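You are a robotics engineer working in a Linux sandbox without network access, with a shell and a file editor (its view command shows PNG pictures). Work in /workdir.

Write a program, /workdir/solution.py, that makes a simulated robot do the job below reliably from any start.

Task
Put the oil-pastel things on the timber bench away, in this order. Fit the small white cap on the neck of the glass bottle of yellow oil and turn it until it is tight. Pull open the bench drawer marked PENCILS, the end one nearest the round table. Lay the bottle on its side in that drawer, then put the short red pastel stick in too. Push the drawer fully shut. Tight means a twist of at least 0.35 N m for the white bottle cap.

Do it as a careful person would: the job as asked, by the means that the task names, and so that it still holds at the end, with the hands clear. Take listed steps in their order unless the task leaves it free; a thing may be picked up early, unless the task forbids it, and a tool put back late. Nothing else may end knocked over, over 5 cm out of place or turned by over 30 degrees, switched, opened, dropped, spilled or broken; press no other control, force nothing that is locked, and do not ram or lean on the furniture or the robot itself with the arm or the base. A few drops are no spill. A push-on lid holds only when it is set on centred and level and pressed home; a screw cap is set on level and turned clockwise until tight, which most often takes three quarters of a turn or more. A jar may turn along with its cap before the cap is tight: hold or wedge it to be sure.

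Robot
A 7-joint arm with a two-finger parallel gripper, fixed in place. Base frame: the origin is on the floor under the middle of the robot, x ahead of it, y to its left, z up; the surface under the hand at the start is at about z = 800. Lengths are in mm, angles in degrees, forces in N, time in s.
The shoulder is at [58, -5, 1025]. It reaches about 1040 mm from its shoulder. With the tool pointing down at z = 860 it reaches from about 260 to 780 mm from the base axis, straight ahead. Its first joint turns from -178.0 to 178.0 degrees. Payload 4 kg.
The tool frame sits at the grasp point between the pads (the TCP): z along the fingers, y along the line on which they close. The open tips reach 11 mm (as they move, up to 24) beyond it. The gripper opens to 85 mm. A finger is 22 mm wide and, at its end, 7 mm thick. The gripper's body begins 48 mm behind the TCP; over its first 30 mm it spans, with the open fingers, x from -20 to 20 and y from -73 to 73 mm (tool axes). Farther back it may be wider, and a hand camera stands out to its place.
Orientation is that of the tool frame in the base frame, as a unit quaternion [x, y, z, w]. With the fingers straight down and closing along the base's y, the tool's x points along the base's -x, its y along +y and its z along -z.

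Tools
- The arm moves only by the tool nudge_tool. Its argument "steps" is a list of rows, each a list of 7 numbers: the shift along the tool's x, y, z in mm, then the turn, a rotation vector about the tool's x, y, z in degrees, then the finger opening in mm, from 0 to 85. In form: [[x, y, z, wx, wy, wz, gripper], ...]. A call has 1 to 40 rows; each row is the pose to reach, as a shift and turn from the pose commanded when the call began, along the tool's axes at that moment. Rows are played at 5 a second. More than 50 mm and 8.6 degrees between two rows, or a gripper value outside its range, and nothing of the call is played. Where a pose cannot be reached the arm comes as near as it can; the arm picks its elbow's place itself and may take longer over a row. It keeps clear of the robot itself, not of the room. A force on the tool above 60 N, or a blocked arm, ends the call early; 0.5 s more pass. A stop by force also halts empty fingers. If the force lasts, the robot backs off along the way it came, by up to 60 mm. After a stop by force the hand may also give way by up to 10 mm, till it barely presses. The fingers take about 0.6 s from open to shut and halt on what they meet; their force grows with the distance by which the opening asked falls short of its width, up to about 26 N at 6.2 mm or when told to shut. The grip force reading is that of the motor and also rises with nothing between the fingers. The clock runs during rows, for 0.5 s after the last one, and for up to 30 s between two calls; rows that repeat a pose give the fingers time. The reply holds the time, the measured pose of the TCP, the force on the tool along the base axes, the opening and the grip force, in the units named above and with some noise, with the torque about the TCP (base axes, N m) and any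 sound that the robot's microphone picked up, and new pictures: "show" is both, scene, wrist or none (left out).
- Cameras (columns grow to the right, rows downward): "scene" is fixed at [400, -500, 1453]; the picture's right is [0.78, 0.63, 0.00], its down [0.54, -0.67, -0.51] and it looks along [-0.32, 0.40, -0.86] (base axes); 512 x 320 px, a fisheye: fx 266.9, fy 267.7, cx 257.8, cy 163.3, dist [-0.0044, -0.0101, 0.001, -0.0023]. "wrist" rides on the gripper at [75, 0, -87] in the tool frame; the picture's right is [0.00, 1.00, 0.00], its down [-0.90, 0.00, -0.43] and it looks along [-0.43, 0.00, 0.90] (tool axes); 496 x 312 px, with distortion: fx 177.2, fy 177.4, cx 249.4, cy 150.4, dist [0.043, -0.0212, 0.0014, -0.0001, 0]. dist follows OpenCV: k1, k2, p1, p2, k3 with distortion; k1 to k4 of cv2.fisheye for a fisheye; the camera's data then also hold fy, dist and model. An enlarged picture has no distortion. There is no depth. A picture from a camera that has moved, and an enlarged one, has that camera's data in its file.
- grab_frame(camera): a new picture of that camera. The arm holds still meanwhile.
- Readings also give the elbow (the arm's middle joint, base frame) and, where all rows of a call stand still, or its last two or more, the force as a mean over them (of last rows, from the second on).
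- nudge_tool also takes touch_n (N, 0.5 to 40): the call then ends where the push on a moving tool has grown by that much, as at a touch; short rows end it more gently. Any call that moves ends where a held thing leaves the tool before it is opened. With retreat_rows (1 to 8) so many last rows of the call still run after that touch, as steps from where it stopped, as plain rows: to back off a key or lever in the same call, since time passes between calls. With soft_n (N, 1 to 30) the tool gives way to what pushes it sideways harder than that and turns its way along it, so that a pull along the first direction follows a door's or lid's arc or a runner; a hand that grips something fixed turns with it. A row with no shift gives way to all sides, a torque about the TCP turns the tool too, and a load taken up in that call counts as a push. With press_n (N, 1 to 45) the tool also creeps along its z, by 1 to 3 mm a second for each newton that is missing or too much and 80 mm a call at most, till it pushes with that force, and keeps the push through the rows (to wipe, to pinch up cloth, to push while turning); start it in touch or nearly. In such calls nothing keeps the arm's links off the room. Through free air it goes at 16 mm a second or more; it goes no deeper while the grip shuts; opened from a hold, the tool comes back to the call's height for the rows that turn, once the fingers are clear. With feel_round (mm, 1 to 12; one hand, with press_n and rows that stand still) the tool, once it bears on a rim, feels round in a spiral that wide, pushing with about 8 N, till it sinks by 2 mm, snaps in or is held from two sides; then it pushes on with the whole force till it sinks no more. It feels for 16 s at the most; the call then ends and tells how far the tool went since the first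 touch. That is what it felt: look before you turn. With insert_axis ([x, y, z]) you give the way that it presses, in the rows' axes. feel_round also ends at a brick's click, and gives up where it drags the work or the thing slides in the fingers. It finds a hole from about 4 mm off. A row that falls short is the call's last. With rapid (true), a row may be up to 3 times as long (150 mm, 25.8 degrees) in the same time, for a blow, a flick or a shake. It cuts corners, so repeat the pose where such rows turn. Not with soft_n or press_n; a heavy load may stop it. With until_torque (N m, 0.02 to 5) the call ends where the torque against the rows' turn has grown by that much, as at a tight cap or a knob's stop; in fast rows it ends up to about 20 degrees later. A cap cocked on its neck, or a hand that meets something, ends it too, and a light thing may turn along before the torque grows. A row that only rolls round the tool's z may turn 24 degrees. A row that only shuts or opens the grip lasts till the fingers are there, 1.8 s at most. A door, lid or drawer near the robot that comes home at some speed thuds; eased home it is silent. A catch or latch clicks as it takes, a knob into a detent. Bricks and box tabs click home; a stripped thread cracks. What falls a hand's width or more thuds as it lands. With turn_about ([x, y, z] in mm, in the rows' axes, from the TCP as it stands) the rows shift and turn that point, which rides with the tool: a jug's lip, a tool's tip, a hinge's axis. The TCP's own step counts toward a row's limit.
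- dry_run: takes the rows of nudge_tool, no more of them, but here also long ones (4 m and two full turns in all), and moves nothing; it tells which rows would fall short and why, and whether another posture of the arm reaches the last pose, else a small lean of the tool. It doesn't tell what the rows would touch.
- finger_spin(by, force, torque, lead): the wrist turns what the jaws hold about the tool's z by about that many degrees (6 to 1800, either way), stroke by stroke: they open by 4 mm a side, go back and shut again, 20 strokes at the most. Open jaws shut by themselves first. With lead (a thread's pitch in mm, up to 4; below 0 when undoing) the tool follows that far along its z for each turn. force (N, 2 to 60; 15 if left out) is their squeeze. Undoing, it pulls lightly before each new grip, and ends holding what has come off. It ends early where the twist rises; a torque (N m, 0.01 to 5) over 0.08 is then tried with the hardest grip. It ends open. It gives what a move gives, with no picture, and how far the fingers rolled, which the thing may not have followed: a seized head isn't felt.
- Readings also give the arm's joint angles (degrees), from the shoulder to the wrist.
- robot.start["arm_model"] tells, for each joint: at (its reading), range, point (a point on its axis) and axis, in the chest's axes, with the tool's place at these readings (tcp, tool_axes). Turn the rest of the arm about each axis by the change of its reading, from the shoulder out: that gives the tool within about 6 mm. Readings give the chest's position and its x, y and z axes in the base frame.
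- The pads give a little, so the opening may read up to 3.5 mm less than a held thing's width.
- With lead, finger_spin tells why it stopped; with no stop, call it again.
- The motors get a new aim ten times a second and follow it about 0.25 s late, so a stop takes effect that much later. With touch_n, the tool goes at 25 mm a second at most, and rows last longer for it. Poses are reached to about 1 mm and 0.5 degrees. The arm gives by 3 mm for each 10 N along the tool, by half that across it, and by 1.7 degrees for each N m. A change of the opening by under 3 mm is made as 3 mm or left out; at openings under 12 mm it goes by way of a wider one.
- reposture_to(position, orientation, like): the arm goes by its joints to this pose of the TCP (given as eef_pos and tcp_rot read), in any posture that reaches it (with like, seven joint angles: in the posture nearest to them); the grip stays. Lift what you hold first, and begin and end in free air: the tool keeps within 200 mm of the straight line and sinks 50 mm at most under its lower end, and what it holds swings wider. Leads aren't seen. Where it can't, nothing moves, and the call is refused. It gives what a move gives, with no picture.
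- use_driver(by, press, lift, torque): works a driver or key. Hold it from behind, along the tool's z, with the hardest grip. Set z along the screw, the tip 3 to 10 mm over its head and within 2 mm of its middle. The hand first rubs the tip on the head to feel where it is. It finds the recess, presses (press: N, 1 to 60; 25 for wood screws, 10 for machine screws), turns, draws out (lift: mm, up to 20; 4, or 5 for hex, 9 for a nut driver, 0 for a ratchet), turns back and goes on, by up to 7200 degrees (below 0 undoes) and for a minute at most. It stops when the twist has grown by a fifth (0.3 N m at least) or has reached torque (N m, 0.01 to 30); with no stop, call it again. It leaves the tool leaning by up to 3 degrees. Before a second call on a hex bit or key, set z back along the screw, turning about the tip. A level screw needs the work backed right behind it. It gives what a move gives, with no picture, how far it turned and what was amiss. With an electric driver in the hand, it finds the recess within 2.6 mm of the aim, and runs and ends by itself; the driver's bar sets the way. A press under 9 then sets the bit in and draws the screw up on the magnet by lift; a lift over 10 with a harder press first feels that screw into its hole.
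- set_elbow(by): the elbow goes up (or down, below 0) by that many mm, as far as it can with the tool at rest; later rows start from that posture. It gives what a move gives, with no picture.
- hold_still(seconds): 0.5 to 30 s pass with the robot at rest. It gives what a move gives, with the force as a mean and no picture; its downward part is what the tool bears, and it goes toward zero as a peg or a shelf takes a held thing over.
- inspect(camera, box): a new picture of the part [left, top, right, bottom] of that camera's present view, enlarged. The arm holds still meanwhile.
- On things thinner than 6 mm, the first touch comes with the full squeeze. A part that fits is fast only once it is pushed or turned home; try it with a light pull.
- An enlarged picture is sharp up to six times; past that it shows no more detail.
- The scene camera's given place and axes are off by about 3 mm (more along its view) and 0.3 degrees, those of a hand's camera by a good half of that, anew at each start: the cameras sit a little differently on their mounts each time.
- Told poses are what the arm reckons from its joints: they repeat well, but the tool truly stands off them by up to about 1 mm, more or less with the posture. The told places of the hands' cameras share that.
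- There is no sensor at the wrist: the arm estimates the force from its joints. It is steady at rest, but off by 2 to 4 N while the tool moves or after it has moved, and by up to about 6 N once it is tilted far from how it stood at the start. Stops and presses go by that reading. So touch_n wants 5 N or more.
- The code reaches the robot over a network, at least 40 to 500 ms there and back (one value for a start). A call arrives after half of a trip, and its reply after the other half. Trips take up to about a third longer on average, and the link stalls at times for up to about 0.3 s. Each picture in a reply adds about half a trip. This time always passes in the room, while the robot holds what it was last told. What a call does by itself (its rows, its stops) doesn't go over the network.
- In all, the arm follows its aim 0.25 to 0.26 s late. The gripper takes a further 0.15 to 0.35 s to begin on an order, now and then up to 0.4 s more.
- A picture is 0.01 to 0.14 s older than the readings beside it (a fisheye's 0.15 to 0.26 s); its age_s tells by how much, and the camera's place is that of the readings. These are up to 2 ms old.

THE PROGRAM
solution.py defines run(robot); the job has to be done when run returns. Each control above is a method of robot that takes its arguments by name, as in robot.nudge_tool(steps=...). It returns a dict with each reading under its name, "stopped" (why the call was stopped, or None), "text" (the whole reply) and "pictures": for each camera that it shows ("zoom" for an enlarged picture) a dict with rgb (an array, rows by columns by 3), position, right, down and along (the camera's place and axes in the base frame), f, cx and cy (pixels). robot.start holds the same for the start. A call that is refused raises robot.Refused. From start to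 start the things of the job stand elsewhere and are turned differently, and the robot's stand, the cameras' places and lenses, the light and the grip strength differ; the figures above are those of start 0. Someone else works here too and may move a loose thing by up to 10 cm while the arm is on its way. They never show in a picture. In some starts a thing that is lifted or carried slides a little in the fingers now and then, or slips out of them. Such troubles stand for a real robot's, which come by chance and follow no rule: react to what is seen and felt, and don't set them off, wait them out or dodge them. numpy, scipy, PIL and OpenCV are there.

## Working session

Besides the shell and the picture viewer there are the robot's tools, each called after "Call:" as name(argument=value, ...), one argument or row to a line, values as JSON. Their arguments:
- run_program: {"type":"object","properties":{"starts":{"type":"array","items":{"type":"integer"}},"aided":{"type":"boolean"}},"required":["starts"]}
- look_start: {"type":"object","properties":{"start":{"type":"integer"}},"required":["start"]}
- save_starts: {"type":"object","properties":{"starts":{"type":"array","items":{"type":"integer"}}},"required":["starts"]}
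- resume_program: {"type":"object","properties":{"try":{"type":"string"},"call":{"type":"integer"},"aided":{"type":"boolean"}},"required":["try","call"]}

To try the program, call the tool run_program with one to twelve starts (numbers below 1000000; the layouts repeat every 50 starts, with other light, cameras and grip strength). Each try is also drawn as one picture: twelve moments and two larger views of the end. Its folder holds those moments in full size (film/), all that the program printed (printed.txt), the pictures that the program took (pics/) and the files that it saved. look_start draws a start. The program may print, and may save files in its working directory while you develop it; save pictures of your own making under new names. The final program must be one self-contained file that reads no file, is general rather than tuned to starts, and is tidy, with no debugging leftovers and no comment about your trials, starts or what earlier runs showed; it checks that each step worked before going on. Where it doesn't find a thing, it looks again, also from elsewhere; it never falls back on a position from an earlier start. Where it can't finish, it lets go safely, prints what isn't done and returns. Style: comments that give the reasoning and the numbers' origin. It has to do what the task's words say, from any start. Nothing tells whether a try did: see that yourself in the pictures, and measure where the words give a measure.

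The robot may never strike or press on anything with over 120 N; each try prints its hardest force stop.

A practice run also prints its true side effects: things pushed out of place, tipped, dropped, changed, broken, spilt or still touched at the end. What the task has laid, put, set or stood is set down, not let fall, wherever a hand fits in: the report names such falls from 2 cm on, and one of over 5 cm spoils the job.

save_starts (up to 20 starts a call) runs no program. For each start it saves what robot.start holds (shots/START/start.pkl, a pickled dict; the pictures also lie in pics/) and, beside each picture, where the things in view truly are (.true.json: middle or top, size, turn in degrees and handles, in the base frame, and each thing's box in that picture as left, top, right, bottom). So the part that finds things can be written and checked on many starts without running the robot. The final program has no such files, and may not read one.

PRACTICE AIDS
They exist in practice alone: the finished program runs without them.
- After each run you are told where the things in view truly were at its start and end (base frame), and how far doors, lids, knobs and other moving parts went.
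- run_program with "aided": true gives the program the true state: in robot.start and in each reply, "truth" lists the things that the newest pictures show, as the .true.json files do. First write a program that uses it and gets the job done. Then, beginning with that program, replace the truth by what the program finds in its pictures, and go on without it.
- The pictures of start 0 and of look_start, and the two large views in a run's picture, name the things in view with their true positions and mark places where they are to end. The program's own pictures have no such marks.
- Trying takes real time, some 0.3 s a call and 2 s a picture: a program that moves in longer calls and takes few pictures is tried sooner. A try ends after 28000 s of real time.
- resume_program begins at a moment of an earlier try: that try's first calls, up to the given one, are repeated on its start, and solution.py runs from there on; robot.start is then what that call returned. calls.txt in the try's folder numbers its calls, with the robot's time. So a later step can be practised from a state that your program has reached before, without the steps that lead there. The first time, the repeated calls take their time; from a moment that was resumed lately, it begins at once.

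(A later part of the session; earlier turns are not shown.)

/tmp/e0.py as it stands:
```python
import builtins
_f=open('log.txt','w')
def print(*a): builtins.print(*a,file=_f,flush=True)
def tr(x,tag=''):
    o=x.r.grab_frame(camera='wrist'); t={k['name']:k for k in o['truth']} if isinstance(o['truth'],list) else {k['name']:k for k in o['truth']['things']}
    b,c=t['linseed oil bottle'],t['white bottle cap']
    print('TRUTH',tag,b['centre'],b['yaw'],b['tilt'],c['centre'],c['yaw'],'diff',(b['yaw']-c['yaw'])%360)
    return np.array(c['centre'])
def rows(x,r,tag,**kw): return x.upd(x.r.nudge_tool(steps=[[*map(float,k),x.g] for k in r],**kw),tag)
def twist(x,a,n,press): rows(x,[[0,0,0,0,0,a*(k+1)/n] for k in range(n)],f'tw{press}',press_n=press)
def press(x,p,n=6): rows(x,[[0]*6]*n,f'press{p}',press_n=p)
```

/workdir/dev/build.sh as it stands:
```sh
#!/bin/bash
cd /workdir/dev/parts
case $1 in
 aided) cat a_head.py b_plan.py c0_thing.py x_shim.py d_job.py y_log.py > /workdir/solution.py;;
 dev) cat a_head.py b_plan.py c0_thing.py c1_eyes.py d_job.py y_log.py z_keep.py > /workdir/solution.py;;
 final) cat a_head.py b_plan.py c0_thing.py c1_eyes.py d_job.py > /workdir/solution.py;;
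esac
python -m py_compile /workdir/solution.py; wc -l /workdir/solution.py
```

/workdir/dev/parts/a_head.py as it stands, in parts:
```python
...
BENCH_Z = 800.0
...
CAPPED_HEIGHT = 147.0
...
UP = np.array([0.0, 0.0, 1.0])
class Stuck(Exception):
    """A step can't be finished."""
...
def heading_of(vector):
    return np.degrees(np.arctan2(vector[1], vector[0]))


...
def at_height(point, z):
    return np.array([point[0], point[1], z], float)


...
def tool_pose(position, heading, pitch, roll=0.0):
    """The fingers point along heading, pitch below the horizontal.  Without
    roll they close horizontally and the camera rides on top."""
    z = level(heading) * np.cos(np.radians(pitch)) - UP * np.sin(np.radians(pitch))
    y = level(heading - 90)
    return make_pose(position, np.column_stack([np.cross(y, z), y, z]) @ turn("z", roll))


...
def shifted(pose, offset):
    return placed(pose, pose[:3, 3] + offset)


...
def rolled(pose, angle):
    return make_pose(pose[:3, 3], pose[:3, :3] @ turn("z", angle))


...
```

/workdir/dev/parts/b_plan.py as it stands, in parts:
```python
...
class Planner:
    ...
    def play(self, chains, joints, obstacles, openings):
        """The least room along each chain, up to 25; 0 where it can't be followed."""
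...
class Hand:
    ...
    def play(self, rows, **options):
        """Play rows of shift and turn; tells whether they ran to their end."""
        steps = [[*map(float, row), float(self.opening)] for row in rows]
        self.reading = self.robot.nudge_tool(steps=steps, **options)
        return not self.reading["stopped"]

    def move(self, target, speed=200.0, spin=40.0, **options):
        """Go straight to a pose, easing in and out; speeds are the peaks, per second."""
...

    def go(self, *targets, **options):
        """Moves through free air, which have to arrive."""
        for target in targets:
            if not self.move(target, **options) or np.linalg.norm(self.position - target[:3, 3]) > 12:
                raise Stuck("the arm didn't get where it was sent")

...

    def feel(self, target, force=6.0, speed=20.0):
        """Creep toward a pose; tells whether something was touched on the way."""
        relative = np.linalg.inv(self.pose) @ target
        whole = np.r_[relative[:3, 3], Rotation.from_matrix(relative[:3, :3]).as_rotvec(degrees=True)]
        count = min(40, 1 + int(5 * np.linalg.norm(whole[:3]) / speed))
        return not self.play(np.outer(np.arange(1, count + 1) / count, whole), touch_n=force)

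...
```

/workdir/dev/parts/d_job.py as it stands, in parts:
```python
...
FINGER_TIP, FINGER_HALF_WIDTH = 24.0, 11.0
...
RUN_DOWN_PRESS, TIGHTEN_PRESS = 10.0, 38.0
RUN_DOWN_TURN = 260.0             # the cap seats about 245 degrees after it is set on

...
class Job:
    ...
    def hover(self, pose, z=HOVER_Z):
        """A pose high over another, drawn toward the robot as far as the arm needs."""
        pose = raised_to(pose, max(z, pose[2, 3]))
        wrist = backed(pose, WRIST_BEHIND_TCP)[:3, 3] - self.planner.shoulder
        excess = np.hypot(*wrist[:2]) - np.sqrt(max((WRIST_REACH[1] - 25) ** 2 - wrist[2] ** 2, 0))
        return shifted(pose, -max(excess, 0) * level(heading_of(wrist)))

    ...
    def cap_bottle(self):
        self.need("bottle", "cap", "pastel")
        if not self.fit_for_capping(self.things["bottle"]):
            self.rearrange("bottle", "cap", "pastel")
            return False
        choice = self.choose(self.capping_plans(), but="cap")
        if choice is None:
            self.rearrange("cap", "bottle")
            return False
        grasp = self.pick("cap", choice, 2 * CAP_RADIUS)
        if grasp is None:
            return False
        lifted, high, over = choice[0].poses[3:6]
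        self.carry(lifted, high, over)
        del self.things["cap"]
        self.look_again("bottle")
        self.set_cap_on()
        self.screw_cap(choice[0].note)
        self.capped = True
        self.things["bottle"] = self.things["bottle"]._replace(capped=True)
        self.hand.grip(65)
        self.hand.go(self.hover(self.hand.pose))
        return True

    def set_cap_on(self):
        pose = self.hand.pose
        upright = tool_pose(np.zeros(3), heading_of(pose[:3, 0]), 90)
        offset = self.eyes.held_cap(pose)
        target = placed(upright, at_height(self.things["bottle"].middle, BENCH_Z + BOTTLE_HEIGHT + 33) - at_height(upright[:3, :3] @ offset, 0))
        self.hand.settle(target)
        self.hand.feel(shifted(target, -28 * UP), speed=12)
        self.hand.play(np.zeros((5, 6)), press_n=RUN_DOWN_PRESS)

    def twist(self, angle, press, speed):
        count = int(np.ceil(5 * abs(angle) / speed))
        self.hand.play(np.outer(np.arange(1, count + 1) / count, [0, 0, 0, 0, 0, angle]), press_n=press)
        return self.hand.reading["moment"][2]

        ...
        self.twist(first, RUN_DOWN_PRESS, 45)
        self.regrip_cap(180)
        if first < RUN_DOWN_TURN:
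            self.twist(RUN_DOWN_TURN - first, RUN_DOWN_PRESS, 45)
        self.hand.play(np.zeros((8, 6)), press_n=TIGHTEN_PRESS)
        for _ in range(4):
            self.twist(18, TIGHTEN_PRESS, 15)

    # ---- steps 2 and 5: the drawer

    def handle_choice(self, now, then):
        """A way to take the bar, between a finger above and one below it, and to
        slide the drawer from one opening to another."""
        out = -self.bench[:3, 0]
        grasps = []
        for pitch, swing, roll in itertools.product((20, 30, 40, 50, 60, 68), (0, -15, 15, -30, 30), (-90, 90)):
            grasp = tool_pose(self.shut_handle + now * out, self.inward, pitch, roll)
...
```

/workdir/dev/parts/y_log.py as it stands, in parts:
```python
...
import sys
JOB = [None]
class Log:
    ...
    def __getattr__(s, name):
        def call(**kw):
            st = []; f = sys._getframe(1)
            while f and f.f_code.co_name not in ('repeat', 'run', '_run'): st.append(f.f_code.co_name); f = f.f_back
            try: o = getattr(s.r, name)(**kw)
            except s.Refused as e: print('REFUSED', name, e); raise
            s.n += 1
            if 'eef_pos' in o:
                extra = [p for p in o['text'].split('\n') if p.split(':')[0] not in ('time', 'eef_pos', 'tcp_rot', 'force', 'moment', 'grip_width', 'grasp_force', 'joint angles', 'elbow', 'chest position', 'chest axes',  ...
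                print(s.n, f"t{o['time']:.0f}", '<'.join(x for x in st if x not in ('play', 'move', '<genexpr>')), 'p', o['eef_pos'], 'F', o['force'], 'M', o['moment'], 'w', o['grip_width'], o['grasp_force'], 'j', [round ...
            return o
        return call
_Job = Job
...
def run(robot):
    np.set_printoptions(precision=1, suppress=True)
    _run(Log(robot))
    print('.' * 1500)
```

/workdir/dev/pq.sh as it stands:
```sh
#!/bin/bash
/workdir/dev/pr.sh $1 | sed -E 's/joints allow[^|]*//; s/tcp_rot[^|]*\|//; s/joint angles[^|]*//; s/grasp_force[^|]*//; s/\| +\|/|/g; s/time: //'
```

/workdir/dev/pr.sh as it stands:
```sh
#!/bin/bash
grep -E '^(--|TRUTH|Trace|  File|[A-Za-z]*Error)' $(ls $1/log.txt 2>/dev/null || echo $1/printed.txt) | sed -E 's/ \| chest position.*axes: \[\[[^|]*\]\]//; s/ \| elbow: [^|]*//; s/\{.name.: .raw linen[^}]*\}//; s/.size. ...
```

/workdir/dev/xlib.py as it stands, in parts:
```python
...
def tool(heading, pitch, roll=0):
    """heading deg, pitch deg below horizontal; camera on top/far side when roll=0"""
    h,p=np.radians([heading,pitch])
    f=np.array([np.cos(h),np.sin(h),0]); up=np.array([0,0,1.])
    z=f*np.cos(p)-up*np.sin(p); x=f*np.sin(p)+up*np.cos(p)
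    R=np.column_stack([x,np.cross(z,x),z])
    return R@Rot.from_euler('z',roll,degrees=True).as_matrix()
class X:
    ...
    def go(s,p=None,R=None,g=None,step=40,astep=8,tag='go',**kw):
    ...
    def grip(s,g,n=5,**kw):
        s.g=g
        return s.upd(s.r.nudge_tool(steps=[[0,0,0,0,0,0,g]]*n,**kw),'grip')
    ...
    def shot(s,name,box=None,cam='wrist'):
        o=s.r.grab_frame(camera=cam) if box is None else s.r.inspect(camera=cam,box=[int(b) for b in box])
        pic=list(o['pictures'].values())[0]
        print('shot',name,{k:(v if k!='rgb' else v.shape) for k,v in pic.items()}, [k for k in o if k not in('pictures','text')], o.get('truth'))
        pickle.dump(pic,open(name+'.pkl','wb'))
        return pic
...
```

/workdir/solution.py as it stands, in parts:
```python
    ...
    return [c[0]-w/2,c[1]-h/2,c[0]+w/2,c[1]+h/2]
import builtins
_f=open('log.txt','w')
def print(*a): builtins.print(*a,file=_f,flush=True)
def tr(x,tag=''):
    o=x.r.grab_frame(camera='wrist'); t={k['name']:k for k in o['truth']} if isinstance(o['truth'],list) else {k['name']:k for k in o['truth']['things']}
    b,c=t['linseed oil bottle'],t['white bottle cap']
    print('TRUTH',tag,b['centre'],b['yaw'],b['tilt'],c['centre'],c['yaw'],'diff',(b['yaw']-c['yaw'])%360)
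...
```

```bash
cd /workdir; dev/pq.sh runs/016_start0 | cut -c1-200 | tail -16
cat > /tmp/e.py <<'EOF'
def run(robot):
    x=X(robot); x.g=52; c=tr(x)
    R=tool(np.degrees(np.arctan2(x.R[1,0],x.R[0,0])),90)
    x.go([625,305,985],R,step=10); x.go([625,305,985],R); x.grip(23)
    R=tool(50,45); P=np.array([625.5,305,947]); T=P-23.3*R[:,2]+11*R[:,0]
    x.go(T+[0,0,15],R); x.go(T+[0,0,10],R); x.go(T+[0,0,10],R)
    x.go(T-[0,0,8],R,step=2,touch_n=6); x.shot('a',[150,130,350,256])
    for p in (20,32,40,45):
        ax=list(map(float,x.R.T@[0,0,-1.]))
        rows(x,[[0]*6]*6,f'press{p}',press_n=p,insert_axis=ax)
        rows(x,[[0,0,0,*(np.array(ax)*2*(k+1))] for k in range(7)],f'tw{p}',press_n=p,insert_axis=ax,turn_about=[-11,0,23.3]); tr(x)
    x.shot('b',[150,130,350,256])
EOF
cat dev/xlib.py /tmp/e0.py /tmp/e.py > solution.py
```

```text
-- go 141.3 | eef_pos: [625.0, 304.6, 970.6] |  force: [0.7, 0.7, 1.1] | moment: [-0.17, 0.21, 0.17] | grip_width: 19.4 | | stopped in row 9: the force on the tool changed by as much as was asked; the
-- press20 143.9 | eef_pos: [624.6, 304.6, 970.1] |  force: [-3.0, -0.9, 21.3] | mean force: [-2.29, -1.07, 16.95] | moment: [-0.15, 0.35, 0.16] | grip_width: 18.4 | | 
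-- tw20 145.8 | eef_pos: [624.5, 306.6, 970.4] |  force: [-2.6, 2.1, 20.2] | moment: [-0.6, 0.12, 0.23] | grip_width: 15.5 | | 
TRUTH  [626.0, 307.0, 871.0] -148.0 0 [626.0, 307.0, 936.0] 58.0 diff 154.0
-- press30 147.9 | eef_pos: [624.7, 306.4, 970.3] |  force: [-4.2, 1.2, 29.6] | mean force: [-4.02, 1.28, 27.81] | moment: [-0.6, 0.31, 0.18] | grip_width: 15.5 | | 
-- tw30 149.9 | eef_pos: [625.3, 306.9, 970.4] |  force: [-4.6, 1.3, 30.3] | moment: [-0.49, 0.03, 0.35] | grip_width: 15.5 | | 
TRUTH  [627.0, 308.0, 871.0] -151.0 0 [627.0, 308.0, 936.0] 51.0 diff 158.0
-- press36 152.0 | eef_pos: [625.3, 306.8, 970.3] |  force: [-5.3, 0.9, 36.0] | mean force: [-5.18, 0.98, 34.78] | moment: [-0.51, 0.12, 0.18] | grip_width: 15.8 | | 
-- tw36 153.9 | eef_pos: [625.6, 306.3, 970.2] |  force: [-3.8, 0.0, 35.8] | moment: [-0.5, 0.25, 0.4] | grip_width: 15.8 | | 
TRUTH  [627.0, 308.0, 871.0] -151.0 0 [627.0, 308.0, 936.0] 48.0 diff 161.0
-- press41 156.1 | eef_pos: [625.6, 306.3, 970.1] |  force: [-4.8, -0.4, 41.4] | mean force: [-4.66, -0.32, 40.04] | moment: [-0.56, 0.28, 0.22] | grip_width: 16.6 | | 
-- tw41 157.9 | eef_pos: [627.2, 305.9, 970.1] |  force: [-3.2, -0.9, 39.7] | moment: [-0.6, 0.31, 0.44] | grip_width: 16.9 | | 
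TRUTH  [627.0, 309.0, 871.0] -152.0 0 [627.0, 309.0, 936.0] 45.0 diff 163.0
-- press45 160.1 | eef_pos: [627.2, 306.0, 970.0] |  force: [-4.2, -2.0, 45.2] | mean force: [-4.14, -1.63, 43.87] | moment: [-0.68, 0.34, 0.23] | grip_width: 17.3 | | 
-- tw45 162.0 | eef_pos: [628.8, 305.1, 969.8] |  force: [0.3, -1.0, 44.2] | moment: [-0.66, 0.15, 0.46] | grip_width: 17.3 | | 
TRUTH  [627.0, 309.0, 871.0] -153.0 0 [627.0, 309.0, 936.0] 45.0 diff 162.0
```

Call:
resume_program(
  try="011_start0",
  call=83,
  aided=true,
)

```text
start 0: the program ran to its end; ended at 163 s after 22 calls; force stops 0; side effects: oil bottle/cap is still touched; picture: runs/017_start0/film.png
truly, at the start (base frame, mm): linseed oil bottle middle [735.0, 289.0, 871.0], turned -102.0 degrees; pencils drawer middle [647.0, 367.0, 670.0], slid to 0.0 (shut 0.0, open 340.0); dark red pastel middle [596.0, 151.0, 806.0], turned -102.0 degrees
truly, at the end (base frame, mm): linseed oil bottle middle [632.0, 316.0, 871.0], turned -178.0 degrees; pencils drawer middle [647.0, 367.0, 670.0], slid to 0.0 (shut 0.0, open 340.0); dark red pastel middle [596.0, 151.0, 806.0], turned -102.0 degrees; white bottle cap middle [632.0, 316.0, 936.0], turned 17.0 degrees; raw linen canvas middle [825.0, 50.0, 809.0], turned -88.0 degrees; rags drawer middle [647.0, 22.0, 670.0], slid to 0.0 (shut 0.0, open 340.0)
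truly, parts that move: pencils drawer slides from 0 (shut) to 340 (open) mm: 0 at the start, 0 to 0 on the way, 0 at the end; rags drawer slides from 0 (shut) to 340 (open) mm: 0 at the start, 0 to 0 on the way, 0 at the end
```

```bash
cd /workdir; dev/pq.sh runs/017_start0 | cut -c1-200 | tail -15
```

```text
-- go 141.2 | eef_pos: [620.4, 298.3, 980.5] |  force: [-1.5, 0.0, -1.0] | moment: [-0.17, -0.35, 0.14] | grip_width: 23.8 | | 
-- go 142.1 | eef_pos: [619.8, 297.8, 981.6] |  force: [-1.3, 0.5, -1.3] | moment: [-0.19, -0.32, 0.08] | grip_width: 23.8 | | 
-- go 144.6 | eef_pos: [620.0, 299.1, 971.4] |  force: [-1.9, 0.8, 0.2] | moment: [-0.37, -0.26, 0.08] | grip_width: 23.8 | | stopped in row 9: the force on the tool changed by as much as was asked; t
-- press20 146.8 | eef_pos: [621.3, 300.1, 970.8] |  force: [-5.1, 0.0, 19.9] | mean force: [-4.33, 0.03, 15.33] | moment: [-0.45, -0.22, 0.12] | grip_width: 24.1 | | 
-- tw20 149.0 | eef_pos: [618.5, 305.1, 970.5] |  force: [-4.6, 2.8, 16.8] | moment: [-0.03, -0.34, 0.27] | grip_width: 24.1 | | 
TRUTH  [626.0, 310.0, 872.0] -155.0 0 [626.0, 310.0, 936.0] 54.0 diff 151.0
-- press32 151.7 | eef_pos: [619.5, 306.1, 970.6] |  force: [-7.9, 0.1, 32.1] | mean force: [-7.42, 0.17, 29.33] | moment: [0.06, -0.41, 0.17] | grip_width: 20.9 | | 
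-- tw32 153.9 | eef_pos: [619.7, 311.1, 970.2] |  force: [-5.8, 4.3, 32.6] | moment: [-0.22, -0.49, 0.33] | grip_width: 20.9 | | 
TRUTH  [628.0, 314.0, 872.0] -166.0 0 [629.0, 314.0, 936.0] 40.0 diff 154.0
-- press40 156.0 | eef_pos: [619.8, 311.2, 969.9] |  force: [-8.1, 3.4, 40.8] | mean force: [-7.51, 3.82, 38.47] | moment: [-0.34, -0.61, 0.03] | grip_width: 21.2 | | 
-- tw40 158.1 | eef_pos: [620.8, 313.8, 969.9] |  force: [-3.7, 5.4, 41.4] | moment: [-0.1, -0.66, 0.39] | grip_width: 21.2 | | 
TRUTH  [630.0, 316.0, 871.0] -172.0 0 [630.0, 316.0, 936.0] 28.0 diff 160.0
-- press45 160.3 | eef_pos: [621.1, 313.7, 969.8] |  force: [-4.6, 5.6, 45.1] | mean force: [-4.59, 5.6, 44.51] | moment: [-0.13, -0.75, 0.12] | grip_width: 21.6 | | 
-- tw45 162.4 | eef_pos: [622.6, 316.4, 969.6] |  force: [-0.2, 5.3, 48.2] | moment: [-0.32, -0.65, 0.48] | grip_width: 20.5 | | 
TRUTH  [632.0, 316.0, 871.0] -178.0 0 [632.0, 316.0, 936.0] 18.0 diff 164.0
```

```bash
cd /workdir; python - <<'EOF'
p='dev/parts/b_plan.py'; s=open(p).read()
a=s.index('    def go(self'); b=s.index('    def feel(self')
s=s[:a]+'''    def go(self, *targets, within=4.0, **options):
        """Moves through free air, which have to arrive.  A move ends some 1 mm off,
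        differently each time, and more after a push; then it is made again."""
        for target in targets:
            for _ in range(4):
                if not self.move(target, **options):
                    raise Stuck("the arm was stopped on its way")
                miss = np.linalg.norm(self.position - target[:3, 3])
                if miss < within:
                    break
            if miss > 12:
                raise Stuck("the arm didn't get where it was sent")

    def settle(self, target):
        self.go(target, within=0.9)

    def press(self, force, rows=6):
        self.play(np.zeros((rows, 6)), press_n=force)

    def twist(self, angle, speed, **options):
        """Roll about the fingers, clockwise as seen from behind them; gives the torque at the end."""
        count = int(np.ceil(5 * abs(angle) / speed))
        self.play(np.outer(np.arange(1, count + 1) / count, [0, 0, 0, 0, 0, angle]), **options)
        return -np.dot(self.reading["moment"], self.pose[:3, 2])

'''+s[b:]
open(p,'w').write(s)
p='dev/parts/d_job.py'; s=open(p).read()
a=s.index('    def twist(self'); b=s.index('    # ---- steps 2 and 5')
s=s[:a]+'''    def let_cap_go(self):
        self.hand.press(1, rows=8)
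        pose = self.hand.pose
        self.hand.grip(52)
        return pose

    def screw_cap(self, stroke):
        left = RUN_DOWN_TURN
        while True:
            self.hand.twist(min(stroke, left), 45, press_n=RUN_DOWN_PRESS)
            pose = self.let_cap_go()
            left -= stroke
            if left <= 0:
                break
            self.hand.twist(-stroke, 70)
            self.hand.settle(rolled(pose, -stroke))
            self.hand.grip(0)
            self.hand.press(RUN_DOWN_PRESS)
        over = tool_pose(at_height(pose[:3, 3], BENCH_Z + CAPPED_HEIGHT + FINGER_TIP + 8), heading_of(pose[:3, 0]), 90)
        self.hand.go(over)
        self.hand.twist(-70, 70)
        self.hand.grip(TOP_OPENING)
        idle = [self.hand.twist(8, 12) for _ in range(2)]
        self.hand.settle(rolled(over, -54))
        self.hand.feel(shifted(self.hand.pose, -18 * UP), speed=12)
        self.hand.press(22)
        self.hand.press(36)
        for _ in range(4):
            self.hand.twist(12, 10, press_n=45)
        self.hand.press(1, rows=14)

'''+s[b:]
s=s.replace("RUN_DOWN_TURN = 260.0 ","TOP_OPENING = 21.0\nRUN_DOWN_TURN = 270.0 ")
s=s.replace('''        self.hand.grip(65)
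        self.hand.go(self.hover(self.hand.pose))''','''        self.hand.go(shifted(self.hand.pose, 20 * UP))
        self.hand.go(self.hover(self.hand.pose))''')
s=s.replace("        self.hand.play(np.zeros((5, 6)), press_n=RUN_DOWN_PRESS)","        self.hand.press(RUN_DOWN_PRESS)")
open(p,'w').write(s)
p='dev/parts/y_log.py'; s=open(p).read()
s=s.replace("JOB = [None]","""import builtins
_f = open('log.txt', 'w')
def print(*a):
    builtins.print(*a, file=_f, flush=True)
    if str(a[0]).startswith('Stopped'): builtins.print(*a)
JOB = [None]""")
s=s.replace("    print('.' * 1500)\n","")
s=s.replace("            return o\n","""            if 'twist' in st and 'press_n' in kw and 'truth' in s.start:
                t = s.r.grab_frame(camera='wrist')['truth']; s.n += 1; t = {k['name']: k for k in t}
                b, c = t['linseed oil bottle'], t['white bottle cap']
                print('TRUTH', b['centre'], b['yaw'], b['tilt'], c['centre'], c['yaw'], 'diff', (b['yaw'] - c['yaw'] - s.d0) % 360)
            if 'truth' in o and 'held_cap' in st:
                t = {k['name']: k for k in o['truth']}
                if 'linseed oil bottle' in t and 'white bottle cap' in t: s.d0 = t['linseed oil bottle']['yaw'] - t['white bottle cap']['yaw']
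            return o
""")
s=s.replace("s.n = 0\n","s.n = 0; s.d0 = 0\n",1)
open(p,'w').write(s)
EOF
dev/build.sh aided
```

```text
1177 /workdir/solution.py
```

Call:
run_program(
  starts=[108,104],
  aided=true,
)

```text
start 108: the program ran to its end; ended at 140 s after 83 calls; force stops 0; side effects: none; picture: runs/018_start108/film.png
truly, at the start (base frame, mm): linseed oil bottle middle [205.0, 895.0, 871.0], turned -85.0 degrees; pencils drawer middle [233.0, 697.0, 670.0], slid to 0.0 (shut 0.0, open 340.0); dark red pastel middle [94.0, 725.0, 806.0], turned 30.0 degrees
truly, at the end (base frame, mm): linseed oil bottle middle [205.0, 605.0, 871.0], turned -122.0 degrees; pencils drawer middle [233.0, 697.0, 670.0], slid to 0.0 (shut 0.0, open 340.0); dark red pastel middle [94.0, 725.0, 806.0], turned 30.0 degrees; white bottle cap middle [205.0, 605.0, 936.0], turned 50.0 degrees
truly, parts that move: pencils drawer slides from 0 (shut) to 340 (open) mm: 0 at the start, 0 to 0 on the way, 0 at the end; rags drawer slides from 0 (shut) to 340 (open) mm: 0 at the start, 0 to 0 on the way, 0 at the end
Stopped: the arm was stopped on its way. Not done: capping the bottle, opening the drawer, laying the bottle in the drawer, putting the pastel in, shutting the drawer.

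start 104: the program ran to its end; ended at 303 s after 180 calls; force stops 0; side effects: none; picture: runs/018_start104/film.png
truly, at the start (base frame, mm): linseed oil bottle middle [554.0, -647.0, 871.0], turned -47.0 degrees; pencils drawer middle [618.0, -447.0, 670.0], slid to 0.0 (shut 0.0, open 340.0); dark red pastel middle [695.0, -315.0, 806.0], turned 164.0 degrees
truly, at the end (base frame, mm): pencils drawer middle [618.0, -447.0, 670.0], slid to -0.0 (shut 0.0, open 340.0)
truly, parts that move: pencils drawer slides from 0 (shut) to 340 (open) mm: 0 at the start, 0 to 266.6 on the way, -0 at the end; rags drawer slides from 0 (shut) to 340 (open) mm: 0 at the start, 0 to 0 on the way, 0 at the end; easel board turns from 0 (shut) to 65 (open) degrees: -0 at the start, -0 to -0 on the way, -0 at the end
```

```bash
cd /workdir; ls; ls dev dev/parts runs; wc -l dev/parts/*; cat runs/018_start108/log.txt | cut -c1-220 | tail -60
```

```text
__pycache__
dev
pics
runs
shots
solution.py
start0
view
dev:
build.sh
e1.py
e2.py
e3.py
e4.py
fake.py
fk.sh
kin.py
m1.py
mont.py
parts
pq.sh
pr.sh
show.py
summ.py
t1.py
t2.py
t3.py
t4.py
t5.py
truth.py
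xlib.py

dev/parts:
a_head.py
b_plan.py
c0_thing.py
d_job.py
x_shim.py
y_log.py
z_collect.py

runs:
002_start1
004_start0
005_start15
006_start15
007_start15
008_start15
009_start0
010_start0
011_start0
012_start0
013_start0
014_start0
015_start0
015_start101
015_start102
015_start103
015_start104
015_start105
015_start106
015_start107
015_start108
015_start109
015_start110
015_start15
016_start0
017_start0
018_start104
018_start108
  135 dev/parts/a_head.py
  285 dev/parts/b_plan.py
   53 dev/parts/c0_thing.py
  597 dev/parts/d_job.py
   69 dev/parts/x_shim.py
   38 dev/parts/y_log.py
    8 dev/parts/z_collect.py
 1185 total
5 t15 reposture<travel<travel<find_bench p [290.1, -398.4, 1200.0] F [1.7, -0.8, -0.3] M [0.12, 0.44, 0.06] w 85.3 0.0 j [-57, -4, 3, 92, 0, 58, 0] 
7 t19 reposture<reposture<travel<travel<look_from_above<search<need<cap_bottle p [580.7, 87.6, 1160.2] F [0.7, -2.6, -0.9] M [0.45, 0.21, 0.4] w 85.3 0.0 j [1, 7, -12, 87, 6, 54, -5] 
8 t22 reposture<reposture<travel<travel<look_from_above<search<need<cap_bottle p [177.7, 578.7, 1116.6] F [0.9, -1.8, -0.6] M [0.4, 0.03, -0.13] w 85.3 0.0 j [62, 18, -24, 82, 12, 50, -9] 
13 t29 reposture<travel<travel<pick<bring_near<rearrange<cap_bottle p [189.5, 800.5, 1019.5] F [0.4, -2.0, 0.5] M [0.37, -0.06, -0.04] w 85.3 0.0 j [81, 42, 0, 88, 0, -18, 0] 
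14 t30 grip<pick<bring_near<rearrange<cap_bottle p [189.6, 800.5, 1019.9] F [0.5, -1.9, 0.5] M [0.35, -0.05, -0.02] w 85.3 0.0 j [81, 42, 0, 88, 0, -18, 0] mean force: [0.44, -1.94, 0.51]
17 t33 go<pick<bring_near<rearrange<cap_bottle p [189.6, 801.0, 900.5] F [0.8, -2.5, 2.1] M [0.22, 0.07, -0.11] w 85.3 0.0 j [80, 54, -1, 90, 0, -33, 0] 
20 t35 go<pick<bring_near<rearrange<cap_bottle p [189.5, 801.1, 900.7] F [0.7, -2.4, 2.2] M [0.22, 0.07, -0.12] w 85.3 0.0 j [80, 54, -1, 90, 0, -32, 0] 
21 t36 go<pick<bring_near<rearrange<cap_bottle p [196.4, 840.9, 883.1] F [-1.1, -2.1, 0.9] M [0.21, -0.08, -0.41] w 85.3 0.0 j [80, 59, 0, 80, 0, -27, 1] 
24 t40 feel<pick<bring_near<rearrange<cap_bottle p [203.6, 892.6, 863.5] F [0.9, -2.7, 0.8] M [0.36, 0.02, 0.0] w 85.3 0.1 j [80, 67, -1, 66, 0, -21, 1] 
25 t41 go<settle<pick<bring_near<rearrange<cap_bottle p [205.4, 892.3, 863.1] F [1.1, -2.5, 1.4] M [0.31, 0.01, 0.0] w 85.3 0.1 j [80, 67, -1, 66, 0, -21, 1] 
26 t43 grip<pick<bring_near<rearrange<cap_bottle p [204.8, 893.0, 864.0] F [-0.3, 0.7, 3.2] M [0.34, -0.04, -0.02] w 57.2 22.7 j [80, 67, -1, 66, 0, -21, 1] mean force: [0.18, -1.0, 1.86]
27 t44 carry<bring_near<rearrange<cap_bottle p [205.7, 891.4, 865.7] F [0.0, 0.0, -2.6] M [0.12, 0.12, -0.18] w 57.2 22.9 j [80, 66, -1, 66, 0, -20, 1] 
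28 t49 carry<bring_near<rearrange<cap_bottle p [218.1, 608.7, 875.1] F [0.7, -0.5, -2.7] M [0.21, 0.01, -0.07] w 57.2 22.9 j [43, 52, -16, 114, 56, -49, -5] 
29 t52 feel<set_down<bring_near<rearrange<cap_bottle p [218.0, 607.8, 862.9] F [0.3, -0.2, 0.0] M [-0.08, -0.11, -0.21] w 57.2 22.6 j [43, 54, -16, 114, 56, -50, -4] stopped in row 8: the force on the tool changed by as 
30 t54 grip<set_down<bring_near<rearrange<cap_bottle p [218.7, 607.7, 862.8] F [-1.0, -1.0, 1.7] M [0.13, -0.1, -0.33] w 84.8 0.1 j [43, 54, -16, 114, 56, -50, -4] mean force: [-0.41, -0.66, 1.25]
31 t56 go<bring_near<rearrange<cap_bottle p [244.0, 517.6, 901.3] F [1.0, -0.2, 1.5] M [0.11, 0.02, -0.12] w 84.8 0.0 j [32, 46, -15, 124, 68, -54, -7] 
32 t58 go<bring_near<rearrange<cap_bottle p [243.9, 519.3, 1019.2] F [-1.1, -1.1, 0.9] M [0.1, -0.17, -0.46] w 84.8 0.1 j [29, 28, -18, 120, 80, -48, -33] 
33 t63 reposture<travel<travel<pick<cap_bottle p [450.2, 669.2, 1102.0] F [0.6, -1.8, -0.7] M [0.4, 0.05, 0.12] w 84.8 0.0 j [56, 34, -14, 75, 47, 23, 40] 
34 t68 reposture<travel<travel<pick<cap_bottle p [49.6, 629.6, 1020.0] F [0.7, -1.0, -1.8] M [0.26, 0.19, 0.01] w 84.8 0.1 j [87, 49, -12, 37, 9, 94, 116] 
35 t70 grip<pick<cap_bottle p [49.8, 629.7, 1020.0] F [0.3, 0.2, -1.3] M [0.1, 0.18, -0.06] w 59.9 0.1 j [88, 50, -12, 36, 9, 95, 116] mean force: [0.4, -0.08, -1.32]
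38 t72 go<pick<cap_bottle p [50.2, 630.3, 896.1] F [-0.1, -0.5, 0.0] M [0.06, 0.0, 0.18] w 59.9 0.2 j [86, 52, -13, 54, 10, 75, 114] 
41 t74 go<pick<cap_bottle p [49.4, 629.9, 896.6] F [0.3, -0.4, -0.6] M [0.09, 0.0, 0.11] w 59.9 0.0 j [86, 52, -13, 54, 10, 75, 115] 
42 t75 go<pick<cap_bottle p [50.5, 629.6, 865.1] F [0.3, 0.2, 0.7] M [-0.02, 0.11, -0.04] w 59.9 0.1 j [86, 53, -11, 57, 9, 70, 115] 
45 t79 feel<pick<cap_bottle p [50.1, 630.6, 826.2] F [0.2, -1.1, 0.1] M [0.14, 0.14, 0.15] w 59.9 0.0 j [86, 56, -11, 59, 10, 66, 114] 
46 t80 go<settle<pick<cap_bottle p [49.2, 630.0, 826.5] F [1.1, -0.5, 0.5] M [0.08, 0.36, 0.15] w 59.9 0.0 j [86, 56, -11, 60, 10, 66, 114] 
47 t81 grip<pick<cap_bottle p [49.3, 630.0, 826.6] F [1.2, -0.6, 0.4] M [0.09, 0.37, 0.15] w 34.0 23.2 j [86, 56, -11, 60, 10, 66, 114] mean force: [1.17, -0.57, 0.48]
48 t82 carry<cap_bottle p [50.6, 630.0, 866.6] F [-0.4, 1.2, -1.8] M [-0.08, 0.16, 0.19] w 34.0 22.9 j [86, 53, -12, 56, 10, 71, 115] 
49 t84 carry<cap_bottle p [49.3, 630.1, 995.3] F [-0.8, 0.2, -2.5] M [0.02, -0.09, 0.12] w 33.5 22.5 j [87, 50, -13, 40, 10, 91, 116] 
50 t87 carry<cap_bottle p [218.5, 609.0, 994.3] F [-0.2, 1.5, -1.7] M [-0.13, 0.03, 0.09] w 33.5 22.6 j [71, 49, -12, 42, 9, 90, 131] 
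held cap [-0.4 -0.3 14.3] {'name': 'white bottle cap', 'centre': [219.0, 609.0, 980.0], 'size': [34.0, 34.0, 22.0], 'yaw': 4.0, 'tilt': 1, 'foot_top_z': [968.0, 991.0]}
55 t89 go<settle<set_cap_on<cap_bottle p [218.2, 611.3, 977.9] F [-0.1, 0.1, 0.1] M [0.03, 0.08, 0.08] w 33.5 22.9 j [71, 50, -12, 43, 10, 88, 131] 
56 t90 go<settle<set_cap_on<cap_bottle p [220.2, 611.0, 975.1] F [0.0, 0.6, -1.4] M [-0.12, 0.05, 0.07] w 33.5 22.5 j [71, 50, -12, 44, 9, 87, 131] 
57 t91 go<settle<set_cap_on<cap_bottle p [219.4, 611.4, 975.4] F [-0.6, -0.1, -0.3] M [0.02, 0.0, 0.08] w 33.5 22.7 j [71, 50, -12, 43, 9, 88, 131] 
58 t95 feel<set_cap_on<cap_bottle p [219.5, 611.7, 953.5] F [0.2, 0.1, -0.5] M [-0.12, 0.18, 0.14] w 33.5 23.0 j [71, 50, -13, 47, 10, 84, 131] stopped in row 12: the force on the tool changed by as much as was asked; th
59 t97 press<set_cap_on<cap_bottle p [219.7, 612.0, 953.5] F [-0.8, -2.0, 10.0] M [-0.12, 0.13, 0.17] w 33.5 23.5 j [71, 50, -13, 47, 10, 84, 131] mean force: [-0.71, -1.6, 8.18]
60 t104 twist<screw_cap<cap_bottle p [221.2, 611.2, 951.9] F [1.1, -2.2, 9.5] M [-0.31, 0.16, 0.17] w 33.5 23.0 j [88, 51, 36, 49, -27, 86, -121] 
TRUTH [222.0, 611.0, 872.0] -85.0 0 [222.0, 611.0, 936.0] 95.0 diff 247.0
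62 t107 press<let_cap_go<screw_cap<cap_bottle p [220.1, 611.3, 952.3] F [1.1, -0.2, 1.6] M [-0.11, 0.03, 0.06] w 33.5 22.5 j [88, 51, 36, 49, -27, 86, -121] mean force: [1.05, -0.44, 2.42]
63 t109 grip<let_cap_go<screw_cap<cap_bottle p [219.7, 611.0, 950.2] F [1.4, 1.1, -0.7] M [-0.08, 0.32, 0.07] w 52.1 0.1 j [88, 52, 36, 49, -27, 86, -121] mean force: [0.88, 0.6, -0.08]
64 t110 go<screw_cap<cap_bottle p [219.7, 611.4, 978.9] F [-0.8, -0.1, -0.5] M [0.01, -0.06, 0.13] w 52.1 0.0 j [87, 51, 36, 44, -27, 91, -122] 
65 t112 twist<screw_cap<cap_bottle p [219.7, 611.5, 979.8] F [0.3, -0.2, -1.0] M [0.11, 0.26, 0.11] w 52.1 0.1 j [69, 50, -20, 43, 15, 89, -71] 
66 t114 grip<screw_cap<cap_bottle p [219.6, 611.4, 979.3] F [-0.1, -0.9, -0.4] M [0.2, 0.18, 0.09] w 21.3 0.0 j [69, 50, -19, 43, 15, 88, -71] mean force: [-0.14, -0.88, -0.39]
67 t115 twist<screw_cap<cap_bottle p [219.8, 611.4, 979.3] F [0.8, -0.3, -1.3] M [0.04, 0.28, 0.06] w 21.3 0.0 j [69, 50, -18, 43, 14, 88, -78] 
68 t117 twist<screw_cap<cap_bottle p [219.8, 611.5, 979.1] F [0.7, -0.8, -1.1] M [0.22, 0.19, -0.01] w 21.3 0.0 j [70, 50, -16, 43, 12, 88, -86] 
69 t118 go<settle<screw_cap<cap_bottle p [219.9, 611.5, 979.1] F [0.6, -0.8, -1.1] M [0.23, 0.19, -0.02] w 21.3 0.0 j [70, 50, -16, 43, 12, 88, -86] 
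70 t120 feel<screw_cap<cap_bottle p [219.9, 611.4, 970.0] F [0.9, -0.9, 1.0] M [0.21, 0.25, 0.05] w 21.3 0.2 j [70, 50, -16, 44, 12, 87, -86] stopped in row 8: the force on the tool changed by as much as was asked; the c
71 t122 press<screw_cap<cap_bottle p [219.9, 611.8, 969.6] F [-0.3, -4.7, 21.1] M [-0.09, 0.24, 0.08] w 21.9 1.3 j [70, 50, -16, 45, 12, 86, -86] mean force: [-0.1, -4.0, 16.1]
72 t125 press<screw_cap<cap_bottle p [219.9, 611.2, 970.1] F [-1.7, -9.0, 35.8] M [-0.25, 0.12, 0.01] w 14.3 7.3 j [70, 49, -16, 46, 12, 85, -86] mean force: [-1.53, -7.76, 34.07]
73 t127 twist<screw_cap<cap_bottle p [218.4, 614.1, 966.2] F [-2.1, -8.0, 41.7] M [-0.09, 0.21, 0.08] w 38.3 14.7 j [71, 49, -13, 47, 10, 84, -97] 
TRUTH [220.0, 614.0, 872.0] -92.0 0 [220.0, 615.0, 936.0] 84.0 diff 251.0
75 t130 twist<screw_cap<cap_bottle p [216.4, 616.4, 966.1] F [-4.9, -4.2, 44.5] M [0.17, 0.1, 0.16] w 38.9 15.5 j [72, 49, -11, 48, 8, 82, -108] 
TRUTH [218.0, 617.0, 872.0] -101.0 0 [218.0, 617.0, 936.0] 73.0 diff 253.0
77 t132 twist<screw_cap<cap_bottle p [217.2, 619.4, 962.8] F [-2.7, 2.9, 39.4] M [0.26, -0.09, 0.38] w 48.3 14.6 j [73, 48, -8, 48, 6, 81, -119] 
TRUTH [220.0, 619.0, 872.0] -109.0 1 [220.0, 618.0, 936.0] 62.0 diff 256.0
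79 t135 twist<screw_cap<cap_bottle p [221.6, 619.7, 927.4] F [0.4, 3.4, 38.9] M [-0.17, -0.19, 0.45] w 88.8 0.1 j [74, 50, -5, 51, 4, 77, -130] 
TRUTH [222.0, 619.0, 871.0] -118.0 0 [222.0, 619.0, 936.0] 54.0 diff 255.0
81 t138 press<screw_cap<cap_bottle p [219.0, 614.3, 939.3] F [0.3, 1.4, 3.5] M [0.15, 0.06, 0.11] w 78.0 4.6 j [74, 50, -5, 50, 4, 80, -130] mean force: [0.11, 2.84, 12.34]|stopped in row 11: the held thing left the tool
82 t139 go<cap_bottle p [218.4, 613.3, 959.7] F [-1.1, -0.3, 2.7] M [-0.17, 0.23, -0.05] w 29.7 5.6 j [74, 49, -5, 47, 4, 83, -130] 
83 t140 go<cap_bottle p [219.0, 613.5, 1005.3] F [-0.3, -1.0, -1.3] M [0.18, -0.02, 0.16] w 21.3 0.5 j [74, 49, -4, 39, 3, 92, -130] stopped in row 3: the held thing left the tool; the commanded pose is now the measured 
Stopped: the arm was stopped on its way. Not done: capping the bottle, opening the drawer, laying the bottle in the drawer, putting the pastel in, shutting the drawer.
```

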